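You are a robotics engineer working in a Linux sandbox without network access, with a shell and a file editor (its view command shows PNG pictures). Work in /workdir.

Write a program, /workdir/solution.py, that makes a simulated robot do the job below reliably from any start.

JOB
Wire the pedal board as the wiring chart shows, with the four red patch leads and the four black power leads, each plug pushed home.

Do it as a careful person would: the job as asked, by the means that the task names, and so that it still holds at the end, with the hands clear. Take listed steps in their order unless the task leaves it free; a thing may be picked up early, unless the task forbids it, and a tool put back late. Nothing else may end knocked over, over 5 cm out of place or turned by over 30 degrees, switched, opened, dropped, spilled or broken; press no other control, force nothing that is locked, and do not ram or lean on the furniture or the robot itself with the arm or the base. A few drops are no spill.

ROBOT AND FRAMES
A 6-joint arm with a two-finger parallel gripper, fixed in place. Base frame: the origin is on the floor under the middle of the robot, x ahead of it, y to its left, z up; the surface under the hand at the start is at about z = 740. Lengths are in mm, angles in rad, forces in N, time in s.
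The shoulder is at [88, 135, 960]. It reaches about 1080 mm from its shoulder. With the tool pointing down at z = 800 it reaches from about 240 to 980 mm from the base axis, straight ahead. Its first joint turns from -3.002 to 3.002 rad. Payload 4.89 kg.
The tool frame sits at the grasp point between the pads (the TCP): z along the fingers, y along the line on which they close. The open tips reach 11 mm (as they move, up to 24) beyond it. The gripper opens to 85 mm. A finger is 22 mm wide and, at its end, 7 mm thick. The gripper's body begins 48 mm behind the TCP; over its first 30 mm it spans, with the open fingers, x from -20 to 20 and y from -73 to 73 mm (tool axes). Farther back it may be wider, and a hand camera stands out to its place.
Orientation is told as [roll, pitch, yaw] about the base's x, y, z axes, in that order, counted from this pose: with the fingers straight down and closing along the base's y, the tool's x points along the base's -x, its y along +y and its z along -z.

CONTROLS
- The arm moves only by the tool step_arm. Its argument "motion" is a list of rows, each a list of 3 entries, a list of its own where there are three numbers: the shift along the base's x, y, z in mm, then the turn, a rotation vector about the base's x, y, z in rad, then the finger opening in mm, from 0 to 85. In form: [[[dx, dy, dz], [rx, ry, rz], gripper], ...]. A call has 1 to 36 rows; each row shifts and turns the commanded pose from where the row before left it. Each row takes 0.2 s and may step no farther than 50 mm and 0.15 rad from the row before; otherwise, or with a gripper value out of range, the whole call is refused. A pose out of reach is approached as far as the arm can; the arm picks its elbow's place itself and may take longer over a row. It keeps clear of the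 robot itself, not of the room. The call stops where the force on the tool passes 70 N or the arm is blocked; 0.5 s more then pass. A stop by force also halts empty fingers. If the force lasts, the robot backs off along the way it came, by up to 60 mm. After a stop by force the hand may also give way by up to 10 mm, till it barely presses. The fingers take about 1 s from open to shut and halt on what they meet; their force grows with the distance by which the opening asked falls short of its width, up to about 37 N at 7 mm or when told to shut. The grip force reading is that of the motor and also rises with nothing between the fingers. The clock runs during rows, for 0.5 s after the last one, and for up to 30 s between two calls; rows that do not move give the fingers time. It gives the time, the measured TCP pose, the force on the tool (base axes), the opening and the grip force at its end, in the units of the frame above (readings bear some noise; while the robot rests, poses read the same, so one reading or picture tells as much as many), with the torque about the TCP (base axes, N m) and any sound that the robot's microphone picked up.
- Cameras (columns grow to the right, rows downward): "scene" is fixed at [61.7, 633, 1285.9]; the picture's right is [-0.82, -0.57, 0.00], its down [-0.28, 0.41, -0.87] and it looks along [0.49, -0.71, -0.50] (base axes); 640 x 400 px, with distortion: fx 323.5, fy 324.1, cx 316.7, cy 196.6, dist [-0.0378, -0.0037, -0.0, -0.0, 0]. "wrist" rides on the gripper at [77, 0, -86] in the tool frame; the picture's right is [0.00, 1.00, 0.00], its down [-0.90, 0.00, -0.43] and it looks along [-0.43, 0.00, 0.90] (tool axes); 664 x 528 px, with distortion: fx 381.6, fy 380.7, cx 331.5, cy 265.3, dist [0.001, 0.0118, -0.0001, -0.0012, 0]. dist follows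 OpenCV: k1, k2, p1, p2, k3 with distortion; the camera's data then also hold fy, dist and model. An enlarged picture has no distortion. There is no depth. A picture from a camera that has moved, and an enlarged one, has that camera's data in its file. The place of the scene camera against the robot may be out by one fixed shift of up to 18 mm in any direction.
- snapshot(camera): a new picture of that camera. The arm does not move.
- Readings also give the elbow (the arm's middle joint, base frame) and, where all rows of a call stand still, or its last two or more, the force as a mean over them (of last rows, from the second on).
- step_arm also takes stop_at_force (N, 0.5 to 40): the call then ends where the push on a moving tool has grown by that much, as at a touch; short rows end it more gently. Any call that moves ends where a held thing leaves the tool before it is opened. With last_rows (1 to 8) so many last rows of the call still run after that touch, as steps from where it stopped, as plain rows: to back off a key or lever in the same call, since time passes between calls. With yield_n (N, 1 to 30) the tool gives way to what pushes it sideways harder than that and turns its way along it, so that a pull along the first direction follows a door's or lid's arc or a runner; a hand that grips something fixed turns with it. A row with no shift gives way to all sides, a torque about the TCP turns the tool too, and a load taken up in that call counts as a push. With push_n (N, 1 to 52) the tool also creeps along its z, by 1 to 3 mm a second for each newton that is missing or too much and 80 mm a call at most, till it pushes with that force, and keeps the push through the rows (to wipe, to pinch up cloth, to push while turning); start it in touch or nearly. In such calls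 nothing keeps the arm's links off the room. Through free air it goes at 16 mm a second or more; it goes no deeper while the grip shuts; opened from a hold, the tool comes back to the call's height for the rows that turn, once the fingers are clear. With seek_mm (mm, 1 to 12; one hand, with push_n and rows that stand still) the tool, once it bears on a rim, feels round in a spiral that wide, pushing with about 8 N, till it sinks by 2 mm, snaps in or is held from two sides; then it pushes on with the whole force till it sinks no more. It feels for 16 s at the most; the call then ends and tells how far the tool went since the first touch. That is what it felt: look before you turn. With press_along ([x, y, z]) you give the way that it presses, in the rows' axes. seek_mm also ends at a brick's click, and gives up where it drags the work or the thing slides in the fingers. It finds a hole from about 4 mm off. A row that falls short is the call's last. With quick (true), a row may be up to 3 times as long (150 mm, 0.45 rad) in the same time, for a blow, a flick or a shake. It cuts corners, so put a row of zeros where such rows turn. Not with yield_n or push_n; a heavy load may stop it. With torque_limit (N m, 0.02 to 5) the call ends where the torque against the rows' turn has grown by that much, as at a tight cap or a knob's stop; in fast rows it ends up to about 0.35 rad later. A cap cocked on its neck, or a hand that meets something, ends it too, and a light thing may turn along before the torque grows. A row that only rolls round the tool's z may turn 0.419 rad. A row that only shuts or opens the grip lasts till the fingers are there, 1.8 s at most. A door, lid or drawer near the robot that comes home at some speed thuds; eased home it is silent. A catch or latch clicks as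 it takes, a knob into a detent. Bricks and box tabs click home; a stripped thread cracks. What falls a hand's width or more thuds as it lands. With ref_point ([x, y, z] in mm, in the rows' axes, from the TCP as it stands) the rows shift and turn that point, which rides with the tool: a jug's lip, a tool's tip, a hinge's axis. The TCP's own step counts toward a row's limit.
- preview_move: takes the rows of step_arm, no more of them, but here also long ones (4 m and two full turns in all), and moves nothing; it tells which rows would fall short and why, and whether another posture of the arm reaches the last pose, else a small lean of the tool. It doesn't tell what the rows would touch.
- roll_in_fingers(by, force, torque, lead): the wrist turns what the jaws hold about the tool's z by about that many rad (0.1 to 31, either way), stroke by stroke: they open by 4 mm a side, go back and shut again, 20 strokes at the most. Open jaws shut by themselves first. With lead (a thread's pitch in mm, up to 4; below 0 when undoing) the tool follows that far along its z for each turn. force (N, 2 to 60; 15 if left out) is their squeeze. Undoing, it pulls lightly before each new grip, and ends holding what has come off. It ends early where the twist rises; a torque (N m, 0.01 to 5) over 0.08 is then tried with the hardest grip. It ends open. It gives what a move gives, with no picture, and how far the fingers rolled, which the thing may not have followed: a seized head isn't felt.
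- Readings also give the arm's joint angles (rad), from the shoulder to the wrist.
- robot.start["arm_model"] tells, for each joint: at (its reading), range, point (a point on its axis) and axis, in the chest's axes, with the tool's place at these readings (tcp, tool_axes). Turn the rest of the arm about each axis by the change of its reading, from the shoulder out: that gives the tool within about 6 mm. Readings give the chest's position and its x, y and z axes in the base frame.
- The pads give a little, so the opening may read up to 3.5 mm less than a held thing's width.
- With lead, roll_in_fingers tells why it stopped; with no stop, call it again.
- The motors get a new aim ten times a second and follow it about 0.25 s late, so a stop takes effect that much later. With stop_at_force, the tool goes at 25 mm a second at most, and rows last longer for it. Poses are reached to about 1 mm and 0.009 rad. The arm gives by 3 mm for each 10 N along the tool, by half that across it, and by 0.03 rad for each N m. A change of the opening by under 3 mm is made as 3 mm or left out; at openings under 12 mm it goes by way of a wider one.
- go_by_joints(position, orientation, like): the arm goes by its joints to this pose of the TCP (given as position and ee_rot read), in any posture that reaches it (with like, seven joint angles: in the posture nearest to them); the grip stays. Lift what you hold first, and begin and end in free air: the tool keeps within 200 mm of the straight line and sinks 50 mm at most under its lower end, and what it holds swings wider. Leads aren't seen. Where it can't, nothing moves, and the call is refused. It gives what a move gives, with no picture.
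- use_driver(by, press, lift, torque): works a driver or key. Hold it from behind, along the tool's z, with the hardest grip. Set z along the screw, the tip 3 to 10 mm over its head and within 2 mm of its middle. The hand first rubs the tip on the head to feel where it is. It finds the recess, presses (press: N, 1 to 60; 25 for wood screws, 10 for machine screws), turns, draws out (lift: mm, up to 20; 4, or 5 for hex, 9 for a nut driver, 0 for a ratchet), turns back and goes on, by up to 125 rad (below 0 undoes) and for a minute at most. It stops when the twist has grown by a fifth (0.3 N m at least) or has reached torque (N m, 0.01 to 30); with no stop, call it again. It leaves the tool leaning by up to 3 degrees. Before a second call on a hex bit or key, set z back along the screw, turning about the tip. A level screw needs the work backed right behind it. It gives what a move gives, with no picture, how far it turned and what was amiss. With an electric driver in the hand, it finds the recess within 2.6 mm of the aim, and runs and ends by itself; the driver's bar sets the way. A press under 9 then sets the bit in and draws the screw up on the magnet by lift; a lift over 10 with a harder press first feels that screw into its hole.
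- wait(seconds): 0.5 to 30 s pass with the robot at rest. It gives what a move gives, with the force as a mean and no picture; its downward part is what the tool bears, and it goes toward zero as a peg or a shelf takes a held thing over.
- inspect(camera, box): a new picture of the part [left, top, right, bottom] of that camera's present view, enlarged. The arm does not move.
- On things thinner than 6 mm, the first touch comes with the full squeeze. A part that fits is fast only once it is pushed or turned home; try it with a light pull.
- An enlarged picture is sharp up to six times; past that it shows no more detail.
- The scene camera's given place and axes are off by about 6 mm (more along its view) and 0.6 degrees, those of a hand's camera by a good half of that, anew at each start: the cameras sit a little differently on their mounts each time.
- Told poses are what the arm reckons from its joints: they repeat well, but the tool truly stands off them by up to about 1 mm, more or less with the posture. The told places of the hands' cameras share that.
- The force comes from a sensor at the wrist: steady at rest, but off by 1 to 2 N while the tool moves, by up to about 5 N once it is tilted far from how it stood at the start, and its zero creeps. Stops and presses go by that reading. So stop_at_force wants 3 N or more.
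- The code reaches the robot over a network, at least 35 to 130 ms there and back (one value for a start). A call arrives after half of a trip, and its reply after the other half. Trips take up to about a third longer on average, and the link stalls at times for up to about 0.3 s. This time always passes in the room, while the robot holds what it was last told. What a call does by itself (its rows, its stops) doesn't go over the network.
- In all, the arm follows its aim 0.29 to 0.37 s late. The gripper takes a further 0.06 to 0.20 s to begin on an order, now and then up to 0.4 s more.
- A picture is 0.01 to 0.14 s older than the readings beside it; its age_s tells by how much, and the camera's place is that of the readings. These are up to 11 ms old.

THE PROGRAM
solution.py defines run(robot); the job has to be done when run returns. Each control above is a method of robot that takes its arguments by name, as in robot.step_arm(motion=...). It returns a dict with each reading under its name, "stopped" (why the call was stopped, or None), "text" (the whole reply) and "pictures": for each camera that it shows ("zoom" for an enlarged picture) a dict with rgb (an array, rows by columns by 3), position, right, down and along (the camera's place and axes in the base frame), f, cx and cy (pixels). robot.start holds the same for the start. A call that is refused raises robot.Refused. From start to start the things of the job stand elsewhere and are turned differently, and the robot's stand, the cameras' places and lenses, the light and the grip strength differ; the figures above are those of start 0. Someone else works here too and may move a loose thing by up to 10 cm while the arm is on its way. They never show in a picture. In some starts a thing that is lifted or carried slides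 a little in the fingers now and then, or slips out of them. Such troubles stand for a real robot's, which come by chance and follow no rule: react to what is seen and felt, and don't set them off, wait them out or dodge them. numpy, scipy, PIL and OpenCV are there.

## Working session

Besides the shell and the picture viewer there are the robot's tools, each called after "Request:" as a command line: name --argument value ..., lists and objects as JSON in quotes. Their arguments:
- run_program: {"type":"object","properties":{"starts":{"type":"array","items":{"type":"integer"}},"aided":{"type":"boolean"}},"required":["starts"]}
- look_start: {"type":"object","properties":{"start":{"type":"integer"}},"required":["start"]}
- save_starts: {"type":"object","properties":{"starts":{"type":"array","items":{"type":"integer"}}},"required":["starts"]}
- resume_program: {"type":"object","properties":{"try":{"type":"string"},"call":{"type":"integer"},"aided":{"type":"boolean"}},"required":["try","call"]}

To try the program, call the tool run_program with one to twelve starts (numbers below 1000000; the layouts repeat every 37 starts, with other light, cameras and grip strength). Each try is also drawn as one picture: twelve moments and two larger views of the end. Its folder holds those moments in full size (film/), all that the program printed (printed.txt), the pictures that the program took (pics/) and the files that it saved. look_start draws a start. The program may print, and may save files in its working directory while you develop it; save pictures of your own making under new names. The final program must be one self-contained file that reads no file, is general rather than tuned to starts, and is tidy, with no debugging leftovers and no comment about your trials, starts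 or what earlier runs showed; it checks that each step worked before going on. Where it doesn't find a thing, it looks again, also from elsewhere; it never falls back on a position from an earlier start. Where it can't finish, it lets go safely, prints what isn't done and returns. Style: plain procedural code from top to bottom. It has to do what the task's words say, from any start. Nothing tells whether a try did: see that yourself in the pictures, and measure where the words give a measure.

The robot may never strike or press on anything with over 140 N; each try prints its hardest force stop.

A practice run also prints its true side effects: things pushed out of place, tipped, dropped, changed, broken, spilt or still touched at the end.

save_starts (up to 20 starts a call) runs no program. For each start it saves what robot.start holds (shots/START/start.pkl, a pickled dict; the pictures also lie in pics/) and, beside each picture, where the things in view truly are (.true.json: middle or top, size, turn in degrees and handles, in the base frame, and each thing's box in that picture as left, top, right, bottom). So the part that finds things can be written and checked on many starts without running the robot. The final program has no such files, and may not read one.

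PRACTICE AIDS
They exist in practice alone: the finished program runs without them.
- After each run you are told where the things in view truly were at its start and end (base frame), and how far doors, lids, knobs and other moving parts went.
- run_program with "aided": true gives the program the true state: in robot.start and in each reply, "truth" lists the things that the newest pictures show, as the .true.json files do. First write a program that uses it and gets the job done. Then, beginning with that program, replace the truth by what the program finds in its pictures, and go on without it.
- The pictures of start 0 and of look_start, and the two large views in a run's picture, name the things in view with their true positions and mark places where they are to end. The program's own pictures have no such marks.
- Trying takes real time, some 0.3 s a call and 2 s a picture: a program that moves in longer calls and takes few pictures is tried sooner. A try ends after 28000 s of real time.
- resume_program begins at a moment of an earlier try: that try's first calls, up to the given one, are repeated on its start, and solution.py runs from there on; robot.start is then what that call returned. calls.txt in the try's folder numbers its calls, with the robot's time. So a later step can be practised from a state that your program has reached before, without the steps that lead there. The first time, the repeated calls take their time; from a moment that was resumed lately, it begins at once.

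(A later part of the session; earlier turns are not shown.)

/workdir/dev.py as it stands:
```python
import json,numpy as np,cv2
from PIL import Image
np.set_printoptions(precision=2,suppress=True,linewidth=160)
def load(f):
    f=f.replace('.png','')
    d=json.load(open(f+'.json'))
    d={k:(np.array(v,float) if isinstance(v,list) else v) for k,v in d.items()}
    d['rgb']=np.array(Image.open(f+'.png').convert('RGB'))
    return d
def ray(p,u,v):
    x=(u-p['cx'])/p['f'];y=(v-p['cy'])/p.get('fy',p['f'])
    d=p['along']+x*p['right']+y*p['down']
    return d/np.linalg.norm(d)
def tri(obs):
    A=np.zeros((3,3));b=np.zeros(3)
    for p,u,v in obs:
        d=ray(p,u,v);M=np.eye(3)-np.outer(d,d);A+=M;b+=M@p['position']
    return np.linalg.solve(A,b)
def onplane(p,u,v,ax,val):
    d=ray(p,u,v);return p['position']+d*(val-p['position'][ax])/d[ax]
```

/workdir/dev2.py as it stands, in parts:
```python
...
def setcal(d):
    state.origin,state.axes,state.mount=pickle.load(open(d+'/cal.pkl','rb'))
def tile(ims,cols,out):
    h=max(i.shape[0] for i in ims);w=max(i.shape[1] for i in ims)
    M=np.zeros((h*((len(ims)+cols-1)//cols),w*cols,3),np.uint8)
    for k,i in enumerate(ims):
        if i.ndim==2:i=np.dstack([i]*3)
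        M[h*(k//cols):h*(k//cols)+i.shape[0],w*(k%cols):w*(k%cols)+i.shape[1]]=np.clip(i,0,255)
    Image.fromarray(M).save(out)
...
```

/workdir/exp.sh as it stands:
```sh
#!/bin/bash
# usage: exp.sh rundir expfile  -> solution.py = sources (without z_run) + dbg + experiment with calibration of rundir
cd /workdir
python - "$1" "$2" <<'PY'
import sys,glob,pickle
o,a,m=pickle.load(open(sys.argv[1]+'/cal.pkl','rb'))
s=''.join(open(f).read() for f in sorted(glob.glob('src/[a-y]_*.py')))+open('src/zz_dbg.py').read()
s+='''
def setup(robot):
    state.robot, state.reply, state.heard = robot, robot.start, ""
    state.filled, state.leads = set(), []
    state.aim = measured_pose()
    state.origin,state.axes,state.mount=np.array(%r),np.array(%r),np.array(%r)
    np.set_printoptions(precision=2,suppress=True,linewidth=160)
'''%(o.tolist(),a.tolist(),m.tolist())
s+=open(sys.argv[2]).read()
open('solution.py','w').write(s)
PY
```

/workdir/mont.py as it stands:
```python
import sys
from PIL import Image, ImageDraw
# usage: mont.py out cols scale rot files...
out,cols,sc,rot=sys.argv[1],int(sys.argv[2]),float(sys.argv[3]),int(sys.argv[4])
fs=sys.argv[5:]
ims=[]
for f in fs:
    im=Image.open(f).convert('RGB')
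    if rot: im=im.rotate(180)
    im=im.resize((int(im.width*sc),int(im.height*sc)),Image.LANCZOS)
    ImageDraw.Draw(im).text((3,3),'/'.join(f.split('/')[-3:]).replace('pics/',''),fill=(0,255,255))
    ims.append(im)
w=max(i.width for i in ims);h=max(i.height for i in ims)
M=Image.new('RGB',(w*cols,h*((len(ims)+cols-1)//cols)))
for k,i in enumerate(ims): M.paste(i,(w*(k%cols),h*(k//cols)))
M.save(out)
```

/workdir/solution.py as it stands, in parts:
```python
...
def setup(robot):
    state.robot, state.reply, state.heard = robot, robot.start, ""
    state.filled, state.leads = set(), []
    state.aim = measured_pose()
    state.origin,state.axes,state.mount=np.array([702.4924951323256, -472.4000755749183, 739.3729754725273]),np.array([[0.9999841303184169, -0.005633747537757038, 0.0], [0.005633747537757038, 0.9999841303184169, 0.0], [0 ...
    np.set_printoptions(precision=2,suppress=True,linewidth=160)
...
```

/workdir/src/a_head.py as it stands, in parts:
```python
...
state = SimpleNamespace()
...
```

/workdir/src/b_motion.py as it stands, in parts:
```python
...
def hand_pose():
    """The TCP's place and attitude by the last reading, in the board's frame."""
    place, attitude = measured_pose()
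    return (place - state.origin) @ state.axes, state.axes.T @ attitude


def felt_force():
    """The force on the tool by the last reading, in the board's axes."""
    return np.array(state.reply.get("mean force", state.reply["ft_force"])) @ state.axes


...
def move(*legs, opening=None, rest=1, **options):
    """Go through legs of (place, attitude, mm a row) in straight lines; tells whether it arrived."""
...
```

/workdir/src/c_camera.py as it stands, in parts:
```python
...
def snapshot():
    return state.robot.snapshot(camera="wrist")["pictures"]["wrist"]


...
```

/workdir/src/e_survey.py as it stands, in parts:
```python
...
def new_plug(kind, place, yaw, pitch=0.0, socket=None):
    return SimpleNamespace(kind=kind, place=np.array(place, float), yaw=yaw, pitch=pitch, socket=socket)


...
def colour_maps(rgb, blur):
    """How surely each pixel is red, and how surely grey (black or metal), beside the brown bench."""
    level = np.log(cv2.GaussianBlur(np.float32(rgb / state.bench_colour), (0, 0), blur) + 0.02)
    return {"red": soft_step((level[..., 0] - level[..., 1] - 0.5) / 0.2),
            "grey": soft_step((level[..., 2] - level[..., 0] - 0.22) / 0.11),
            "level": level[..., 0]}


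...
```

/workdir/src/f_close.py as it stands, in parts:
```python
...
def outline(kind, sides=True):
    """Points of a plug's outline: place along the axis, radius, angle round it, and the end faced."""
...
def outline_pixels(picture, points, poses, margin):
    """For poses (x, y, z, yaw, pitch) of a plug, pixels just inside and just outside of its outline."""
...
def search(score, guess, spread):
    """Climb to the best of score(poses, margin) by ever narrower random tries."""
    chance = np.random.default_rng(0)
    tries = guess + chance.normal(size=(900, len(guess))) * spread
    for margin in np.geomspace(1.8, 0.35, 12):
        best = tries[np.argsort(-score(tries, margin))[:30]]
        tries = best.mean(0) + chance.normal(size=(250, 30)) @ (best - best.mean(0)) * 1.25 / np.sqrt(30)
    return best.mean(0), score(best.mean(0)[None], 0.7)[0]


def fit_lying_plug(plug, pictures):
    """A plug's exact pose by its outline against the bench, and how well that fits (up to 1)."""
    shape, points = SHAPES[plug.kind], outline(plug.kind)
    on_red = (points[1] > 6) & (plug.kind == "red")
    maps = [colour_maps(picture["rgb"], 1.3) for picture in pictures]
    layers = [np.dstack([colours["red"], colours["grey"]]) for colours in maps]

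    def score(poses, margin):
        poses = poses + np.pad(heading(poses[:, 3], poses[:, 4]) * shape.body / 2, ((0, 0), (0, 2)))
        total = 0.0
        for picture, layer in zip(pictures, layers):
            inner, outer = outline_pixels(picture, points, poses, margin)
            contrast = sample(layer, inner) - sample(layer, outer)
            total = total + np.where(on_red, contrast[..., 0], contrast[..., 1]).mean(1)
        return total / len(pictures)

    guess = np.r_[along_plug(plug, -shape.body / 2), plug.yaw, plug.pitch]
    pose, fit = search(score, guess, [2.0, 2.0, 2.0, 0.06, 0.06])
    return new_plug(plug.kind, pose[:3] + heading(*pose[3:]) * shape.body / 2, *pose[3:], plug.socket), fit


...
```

Request:
resume_program --try "008_start4" --call 35 --aided true

```text
start 4: the program ran to its end; ended at 56 s after 4 calls; force stops 0; side effects: pb plug patch2b is still touched; picture: runs/009_start4/film.png
truly, at the start (base frame, mm): red patch lead middle [481.0, -790.0, 743.0]; red patch plug middle [581.0, -762.0, 747.0], turned -63.0 degrees; red patch plug middle [562.0, -725.0, 747.0], turned -63.0 degrees; black power lead middle [423.0, -575.0, 742.0]; black power plug middle [519.0, -600.0, 746.0], turned -92.0 degrees; black power plug middle [521.0, -558.0, 746.0], turned -92.0 degrees; black power lead middle [562.0, -625.0, 742.0]; black power plug middle [661.0, -627.0, 746.0], turned -79.0 degrees; black power plug middle [653.0, -586.0, 746.0], turned -79.0 degrees; red patch lead middle [504.0, -471.0, 743.0]; red patch plug middle [605.0, -490.0, 747.0], turned -89.0 degrees; red patch plug middle [605.0, -449.0, 747.0], turned -89.0 degrees; black power lead middle [533.0, -331.0, 742.0]; black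 power plug middle [623.0, -373.0, 746.0], turned -102.0 degrees; black power plug middle [632.0, -332.0, 746.0], turned -102.0 degrees; red patch lead middle [453.0, -309.0, 745.0]
truly, at the end (base frame, mm): red patch lead middle [481.0, -790.0, 743.0]; red patch plug middle [581.0, -762.0, 747.0], turned -63.0 degrees; red patch plug middle [562.0, -725.0, 747.0], turned -63.0 degrees; black power lead middle [423.0, -575.0, 742.0]; black power plug middle [519.0, -600.0, 746.0], turned -92.0 degrees; black power plug middle [521.0, -558.0, 746.0], turned -92.0 degrees; black power lead middle [562.0, -625.0, 742.0]; black power plug middle [661.0, -627.0, 746.0], turned -79.0 degrees; black power plug middle [653.0, -586.0, 746.0], turned -79.0 degrees; red patch lead middle [504.0, -471.0, 743.0]; red patch plug middle [605.0, -490.0, 747.0], turned -89.0 degrees; red patch plug middle [605.0, -449.0, 747.0], turned -89.0 degrees; black power lead middle [533.0, -332.0, 742.0]; black power plug middle [624.0, -375.0, 746.0], turned -102.0 degrees; black power plug middle [632.0, -332.0, 746.0], turned -102.0 degrees; red patch lead middle [585.0, -299.0, 753.0]
[-58.03 189.13  55.93]
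[26.4  -0.55 -1.6 ] time: 50.2
position: [669.8, -284.0, 793.7]
ee_rot: [-0.003, -0.248, 0.002]
ft_force: [1.6, 0.1, 0.6]
torque: [-0.12, 0.18, 0.01]
width: 13.5
grip_force: 33.7
joint angles: [-0.693, 0.625, 0.0, 1.799, 2.62, 1.415, -0.679]
elbow: [255.9, -153.0, 1305.1]
joints allow a turn about the tool's z of: [3.665, -2.269]
chest position: [0.2, -0.1, 959.8]
chest axes: [[1.0, 0.0, 0.0], [0.0, 1.0, 0.0], [0.0, 0.0, 1.0]]
stopped in row 17: the force on the tool changed by as much as was asked; the commanded pose now lies on the row's line, as far along as the tool got
[37.2  -0.61 -1.3 ] [-12.36  -2.65  -3.7 ] None snap
[37.2  -0.61 -1.3 ] [-11.55  -2.56  -4.69] None snap
[37.2  -0.61 -1.3 ] [-11.55  -2.54  -4.69] None snap
```

```bash
cd /workdir && cat >> dev2.py <<'EOF'
def runlog(d):
    setcal(d)
    log=pickle.load(open(d+'/log.pkl','rb'))
    zs=sorted(glob.glob(d+'/pics/*_zoom.png'),key=lambda f:int(os.path.basename(f).split('_')[0]))
    return log,zs
def draw_outline(pic,plug,sides=True,col=(0,255,0),im=None,gain=1.6):
    if im is None: im=np.clip(pic['rgb']*gain,0,255).astype(np.uint8)
    a,b=outline_pixels(pic,outline(plug.kind,sides),np.r_[plug.place,plug.yaw,plug.pitch][None],0)
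    for q in a[0]: cv2.circle(im,tuple(np.round(q*16).astype(int)),16,col,-1,cv2.LINE_AA,4)
    return im
EOF
cat > /tmp/t.py <<'EOF'
exec(open('/workdir/dev2.py').read())
ims=[]
for d,n in (('runs/008_start1',2),):
    log,zs=runlog(d)
    for e in log:
        if e[1]=='SURVEY': state.bench_colour=e[-1].colour
        if e[1]=='close' and n>0:
            n-=1
            for f in zs[e[0]-2:e[0]]:
                p=load(f);im=draw_outline(p,e[3])
                m=colour_maps(p['rgb'],1.3)
                ims+= [im[:,200:464],(np.dstack([m['red'],m['grey'],m['grey']])*255)[:,200:464]]
tile(ims,4,'/tmp/m.png')
EOF
python /tmp/t.py
```

```text
(no output)
```

View /tmp/m.png

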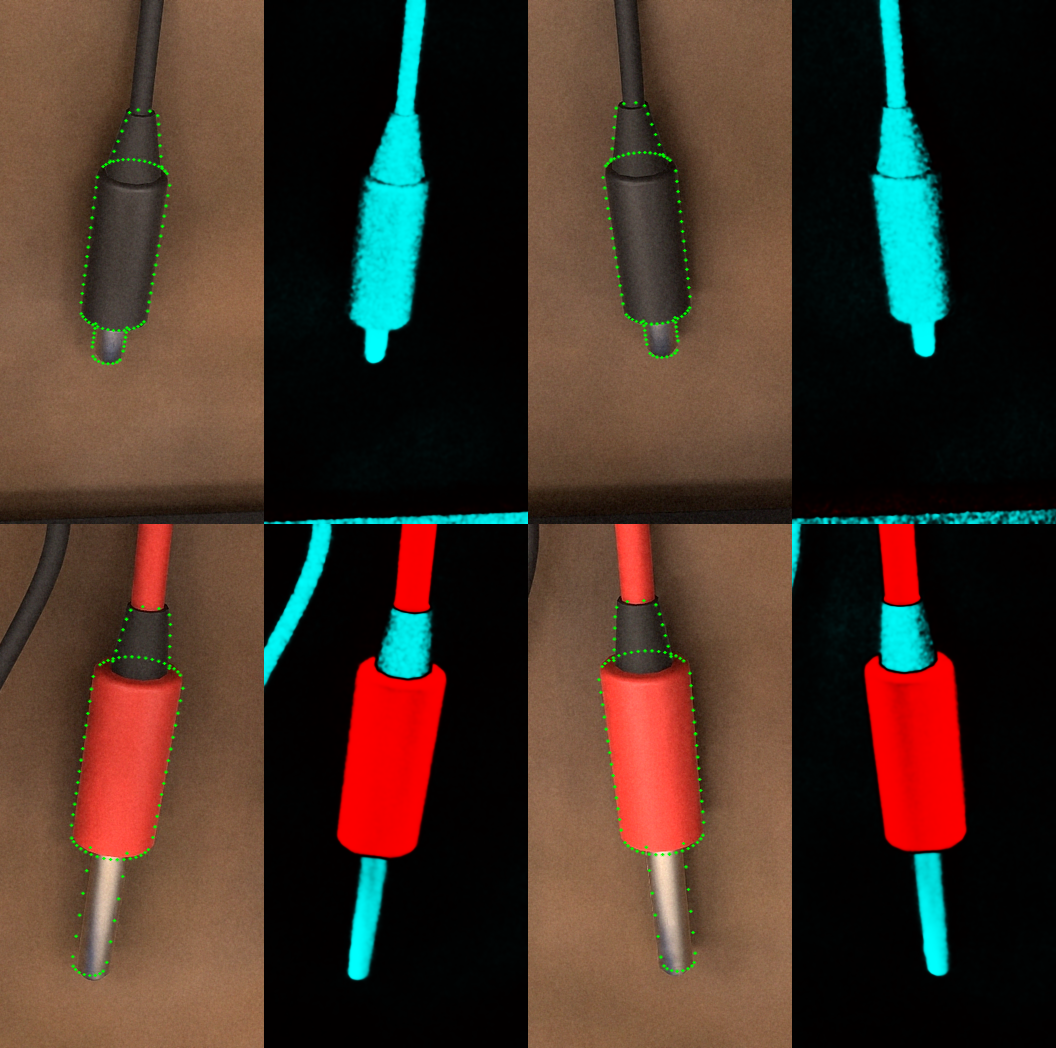

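```bash
cd /workdir && python - <<'EOF'
s=open('src/f_close.py').read()
s=s.replace('''    on_red = (points[1] > 6) & (plug.kind == "red")
''','''    points[1, points[0] > 0] *= 0.62    # the pin's flanks mirror the bench, so it looks thinner
    on_red = (points[1] > 6) & (plug.kind == "red")
''')
s=s.replace('''            total = total + np.where(on_red, contrast[..., 0], contrast[..., 1]).mean(1)
''','''            contrast = np.maximum(np.where(on_red, contrast[..., 0], contrast[..., 1]), -0.1)
            total = total + (1 - (1 - contrast) ** 2).mean(1)
''')
s=s.replace("np.geomspace(1.8, 0.35, 12)","np.geomspace(1.8, 0.5, 12)")
open('src/f_close.py','w').write(s)
EOF
cat > /tmp/t.py <<'EOF'
exec(open('/workdir/dev2.py').read())
for d,n in (('runs/008_start0',9),('runs/008_start1',2),('runs/008_start4',1)):
    log,zs=runlog(d)
    for e in log:
        if e[1]=='SURVEY': state.bench_colour=e[-1].colour
        if e[1]=='close' and n>0:
            n-=1
            t=time.time()
            q,f=fit_lying_plug(e[2],[load(f) for f in zs[e[0]-2:e[0]]])
            print(q.kind,e[2].place,'%.2f'%e[2].yaw,q.place,'%.3f %.3f fit %.2f'%(q.yaw,q.pitch,f),'%.1f'%(time.time()-t))
EOF
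python /tmp/t.py
```

```text
black [-82.55 120.91   5.75] 0.19 [-83.3  120.47   6.54] 0.182 -0.008 fit 0.75 0.2
black [-46.48  52.19   5.75] -0.37 [-46.89  52.13   6.22] -0.367 -0.021 fit 0.81 0.2
black [-49.35 -90.21   5.75] 0.16 [-50.15 -89.48   7.2 ] 0.185 0.010 fit 0.64 0.2
black [-49.67 -39.36   5.75] 0.41 [-50.9  -39.61   6.68] 0.412 -0.030 fit 0.77 0.2
red [-64.98 200.93   7.  ] -0.07 [-64.82 201.11   6.01] -0.065 -0.026 fit 0.78 0.2
red [-26.33 139.07   7.  ] -0.07 [-26.46 139.14   5.97] -0.076 -0.057 fit 0.71 0.2
red [ -0.82 153.43   7.  ] 0.01 [  1.59 150.54  18.77] -0.025 0.168 fit 0.24 0.2
red [ -1.05 153.53   7.  ] 0.02 [  1.33 151.94  15.82] 0.020 0.054 fit 0.22 0.2
red [ -0.93 152.98   7.  ] 0.01 [  1.88 152.1   15.56] 0.023 0.074 fit 0.26 0.2
black [-42.07 119.31   5.75] -0.05 [-42.86 119.02   6.66] -0.054 -0.041 fit 0.65 0.2
red [-104.66  168.33    7.  ] -0.04 [-104.9   168.24    7.02] -0.056 -0.032 fit 0.74 0.2
red [-142.4   187.05    7.  ] 0.00 [-141.29  186.75    6.24] -0.016 -0.012 fit 0.78 0.2
```

```bash
cd /workdir && cat > /tmp/t.py <<'EOF'
exec(open('/workdir/dev2.py').read())
ims=[]
for d,n in (('runs/008_start0',2),('runs/008_start1',4),('runs/008_start4',2)):
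    log,zs=runlog(d)
    for e in log:
        if e[1]=='held' and n>0:
            n-=1
            kind,(pl,at),held,pitch=e[2:]
            p=load(zs[e[0]-1])
            held=held+ (np.array([0,0,.8 if kind=='red' else 0])@at)
            q=new_plug(kind,pl+at@held,0,-pitch)
            ims.append(draw_outline(p,q,gain=2.0 if kind=='black' else 1.4)[:,150:480])
tile(ims,4,'/tmp/m.png')
EOF
python /tmp/t.py
```

```text
(no output)
```

View /tmp/m.png

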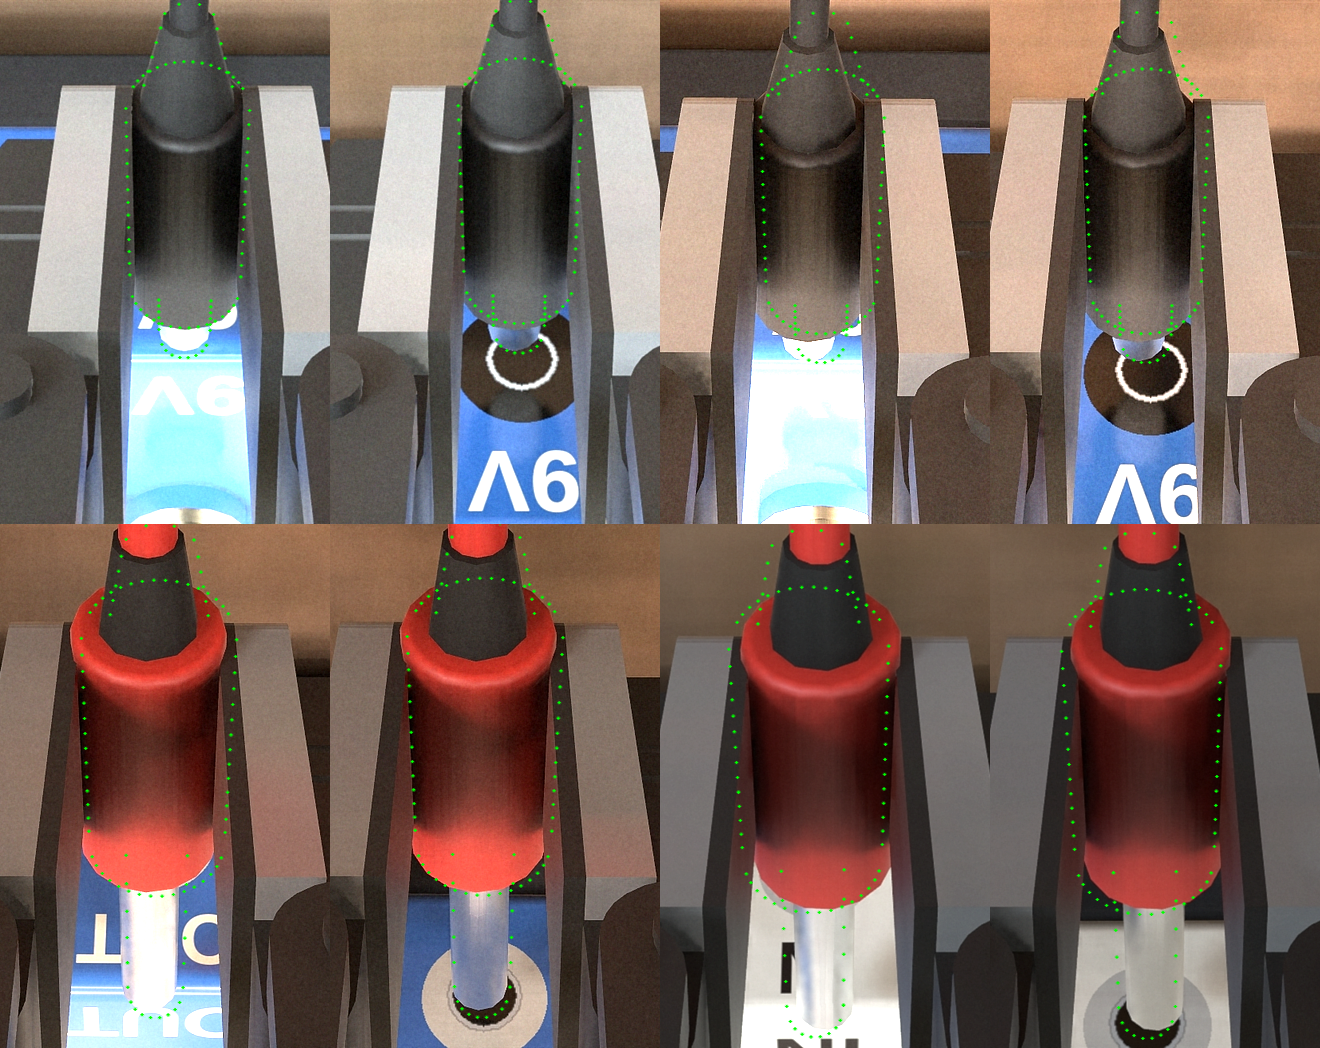

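```bash
cd /workdir && cat > /tmp/e1.py <<'EOF'
def scene_at(point,w=150):
    c=state.robot.start['pictures'].get('scene') or state.robot.snapshot(camera='scene')['pictures']['scene']
    d=state.origin+state.axes@point-np.array(c['position'])
    u=c['cx']+c['f']*(d@c['right'])/(d@c['along']);v=c['cy']+c['f']*(d@c['down'])/(d@c['along'])
    state.robot.inspect(camera='scene',box=[int(u-w/2),int(v-w*.31),int(u+w/2),int(v+w*.31)])
def run(robot):
    setup(robot); state.opening=0.0
    p,a=hand_pose()
    c=np.array([-130,p[1],90.])
    for h in (50,100,150,200,250):
        move(([min(p[0],-110),p[1],p[2]+h],a,15),rest=4); scene_at(c,180); print(h,felt_force())
    move(([-110,p[1],p[2]+30],a,15),rest=4); scene_at(c,180)
EOF
./exp.sh runs/008_start1 /tmp/e1.py
```

```text
(no output)
```

Request:
resume_program --try "008_start1" --call 30 --aided true

```text
start 1: the program ran to its end; ended at 62 s after 18 calls; force stops 0; side effects: pb plug feed2b is still touched; picture: runs/010_start1/film.png
truly, at the start (base frame, mm): red patch lead middle [525.0, -763.0, 743.0]; red patch plug middle [629.0, -762.0, 747.0], turned -78.0 degrees; red patch plug middle [620.0, -721.0, 747.0], turned -78.0 degrees; black power lead middle [499.0, -590.0, 743.0]; black power plug middle [580.0, -648.0, 746.0], turned -114.0 degrees; black power plug middle [595.0, -609.0, 746.0], turned -112.0 degrees; black power lead middle [567.0, -569.0, 742.0]; black power plug middle [665.0, -586.0, 746.0], turned -87.0 degrees; black power plug middle [662.0, -544.0, 746.0], turned -87.0 degrees; red patch lead middle [552.0, -450.0, 743.0]; red patch plug middle [646.0, -492.0, 747.0], turned -102.0 degrees; red patch plug middle [655.0, -451.0, 747.0], turned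 -102.0 degrees; black power lead middle [572.0, -385.0, 742.0]; black power plug middle [667.0, -413.0, 746.0], turned -95.0 degrees; black power plug middle [670.0, -372.0, 746.0], turned -95.0 degrees; red patch lead middle [517.0, -293.0, 743.0]
truly, at the end (base frame, mm): red patch lead middle [525.0, -763.0, 743.0]; red patch plug middle [629.0, -762.0, 747.0], turned -78.0 degrees; red patch plug middle [620.0, -721.0, 747.0], turned -78.0 degrees; black power lead middle [499.0, -590.0, 743.0]; black power plug middle [580.0, -648.0, 746.0], turned -114.0 degrees; black power plug middle [595.0, -609.0, 746.0], turned -112.0 degrees; black power lead middle [567.0, -569.0, 742.0]; black power plug middle [665.0, -586.0, 746.0], turned -87.0 degrees; black power plug middle [662.0, -544.0, 746.0], turned -87.0 degrees; red patch lead middle [552.0, -450.0, 743.0]; red patch plug middle [646.0, -492.0, 747.0], turned -102.0 degrees; red patch plug middle [655.0, -451.0, 747.0], turned -102.0 degrees; black power lead middle [547.0, -307.0, 753.0]; black power plug middle [512.0, -396.0, 746.0], turned 177.0 degrees; black power plug middle [623.0, -371.0, 776.0], turned -95.0 degrees; red patch lead middle [517.0, -293.0, 743.0]
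50 [ 0.75 -0.4  -0.39]
100 [ 0.51 -0.3  -0.74]
150 [ 0.25 -0.03 -0.8 ]
200 [ 0.51 -0.27 -0.85]
250 [ 0.39 -0.61 -0.7 ]
```

```bash
cd /workdir && ./exp.sh runs/008_start4 /tmp/e1.py
```

```text
(no output)
```

Request:
resume_program --try "008_start4" --call 30 --aided true

```text
start 4: the program crashed; ended at 44 s after 3 calls; force stops 0; side effects: pb plug patch2b is still touched; picture: runs/011_start4/film.png
truly, at the start (base frame, mm): red patch lead middle [481.0, -790.0, 743.0]; red patch plug middle [581.0, -762.0, 747.0], turned -63.0 degrees; red patch plug middle [562.0, -725.0, 747.0], turned -63.0 degrees; black power lead middle [423.0, -575.0, 742.0]; black power plug middle [519.0, -600.0, 746.0], turned -92.0 degrees; black power plug middle [521.0, -558.0, 746.0], turned -92.0 degrees; black power lead middle [562.0, -625.0, 742.0]; black power plug middle [661.0, -627.0, 746.0], turned -79.0 degrees; black power plug middle [653.0, -586.0, 746.0], turned -79.0 degrees; red patch lead middle [504.0, -471.0, 743.0]; red patch plug middle [605.0, -490.0, 747.0], turned -89.0 degrees; red patch plug middle [605.0, -449.0, 747.0], turned -89.0 degrees; black power lead middle [533.0, -331.0, 742.0]; black power plug middle [623.0, -373.0, 746.0], turned -102.0 degrees; black power plug middle [632.0, -332.0, 746.0], turned -102.0 degrees; red patch lead middle [453.0, -309.0, 745.0]
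truly, at the end (base frame, mm): red patch lead middle [481.0, -790.0, 743.0]; red patch plug middle [581.0, -762.0, 747.0], turned -63.0 degrees; red patch plug middle [562.0, -725.0, 747.0], turned -63.0 degrees; black power lead middle [423.0, -575.0, 742.0]; black power plug middle [519.0, -600.0, 746.0], turned -92.0 degrees; black power plug middle [521.0, -558.0, 746.0], turned -92.0 degrees; black power lead middle [562.0, -625.0, 742.0]; black power plug middle [661.0, -627.0, 746.0], turned -79.0 degrees; black power plug middle [653.0, -586.0, 746.0], turned -79.0 degrees; red patch lead middle [504.0, -471.0, 743.0]; red patch plug middle [605.0, -490.0, 747.0], turned -89.0 degrees; red patch plug middle [605.0, -449.0, 747.0], turned -89.0 degrees; black power lead middle [533.0, -331.0, 742.0]; black power plug middle [623.0, -373.0, 746.0], turned -102.0 degrees; black power plug middle [632.0, -332.0, 746.0], turned -102.0 degrees; red patch lead middle [454.0, -307.0, 763.0]
Traceback (most recent call last):
  File "solution.py", line 645, in run
    move(([min(p[0],-110),p[1],p[2]+h],a,15),rest=4); scene_at(c,180); print(h,felt_force())
                                                      ~~~~~~~~^^^^^^^
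  File "solution.py", line 639, in scene_at
    state.robot.inspect(camera='scene',box=[int(u-w/2),int(v-w*.31),int(u+w/2),int(v+w*.31)])
    ~~~~~~~~~~~~~~~~~~~^^^^^^^^^^^^^^^^^^^^^^^^^^^^^^^^^^^^^^^^^^^^^^^^^^^^^^^^^^^^^^^^^^^^^^
Refused: -14 is not a number from 0 to 640
```

```bash
cd /workdir && ls runs/010_start1/pics | grep zoom.png | tail -6; python mont.py /tmp/m.png 4 0.62 0 $(ls runs/010_start1/pics/*zoom.png | tail -6) $(ls runs/011_start4/pics/*zoom.png | tail -6)
```

```text
040_zoom.png
043_zoom.png
046_zoom.png
049_zoom.png
052_zoom.png
055_zoom.pngls: cannot access 'runs/011_start4/pics/*zoom.png': No such file or directory
```

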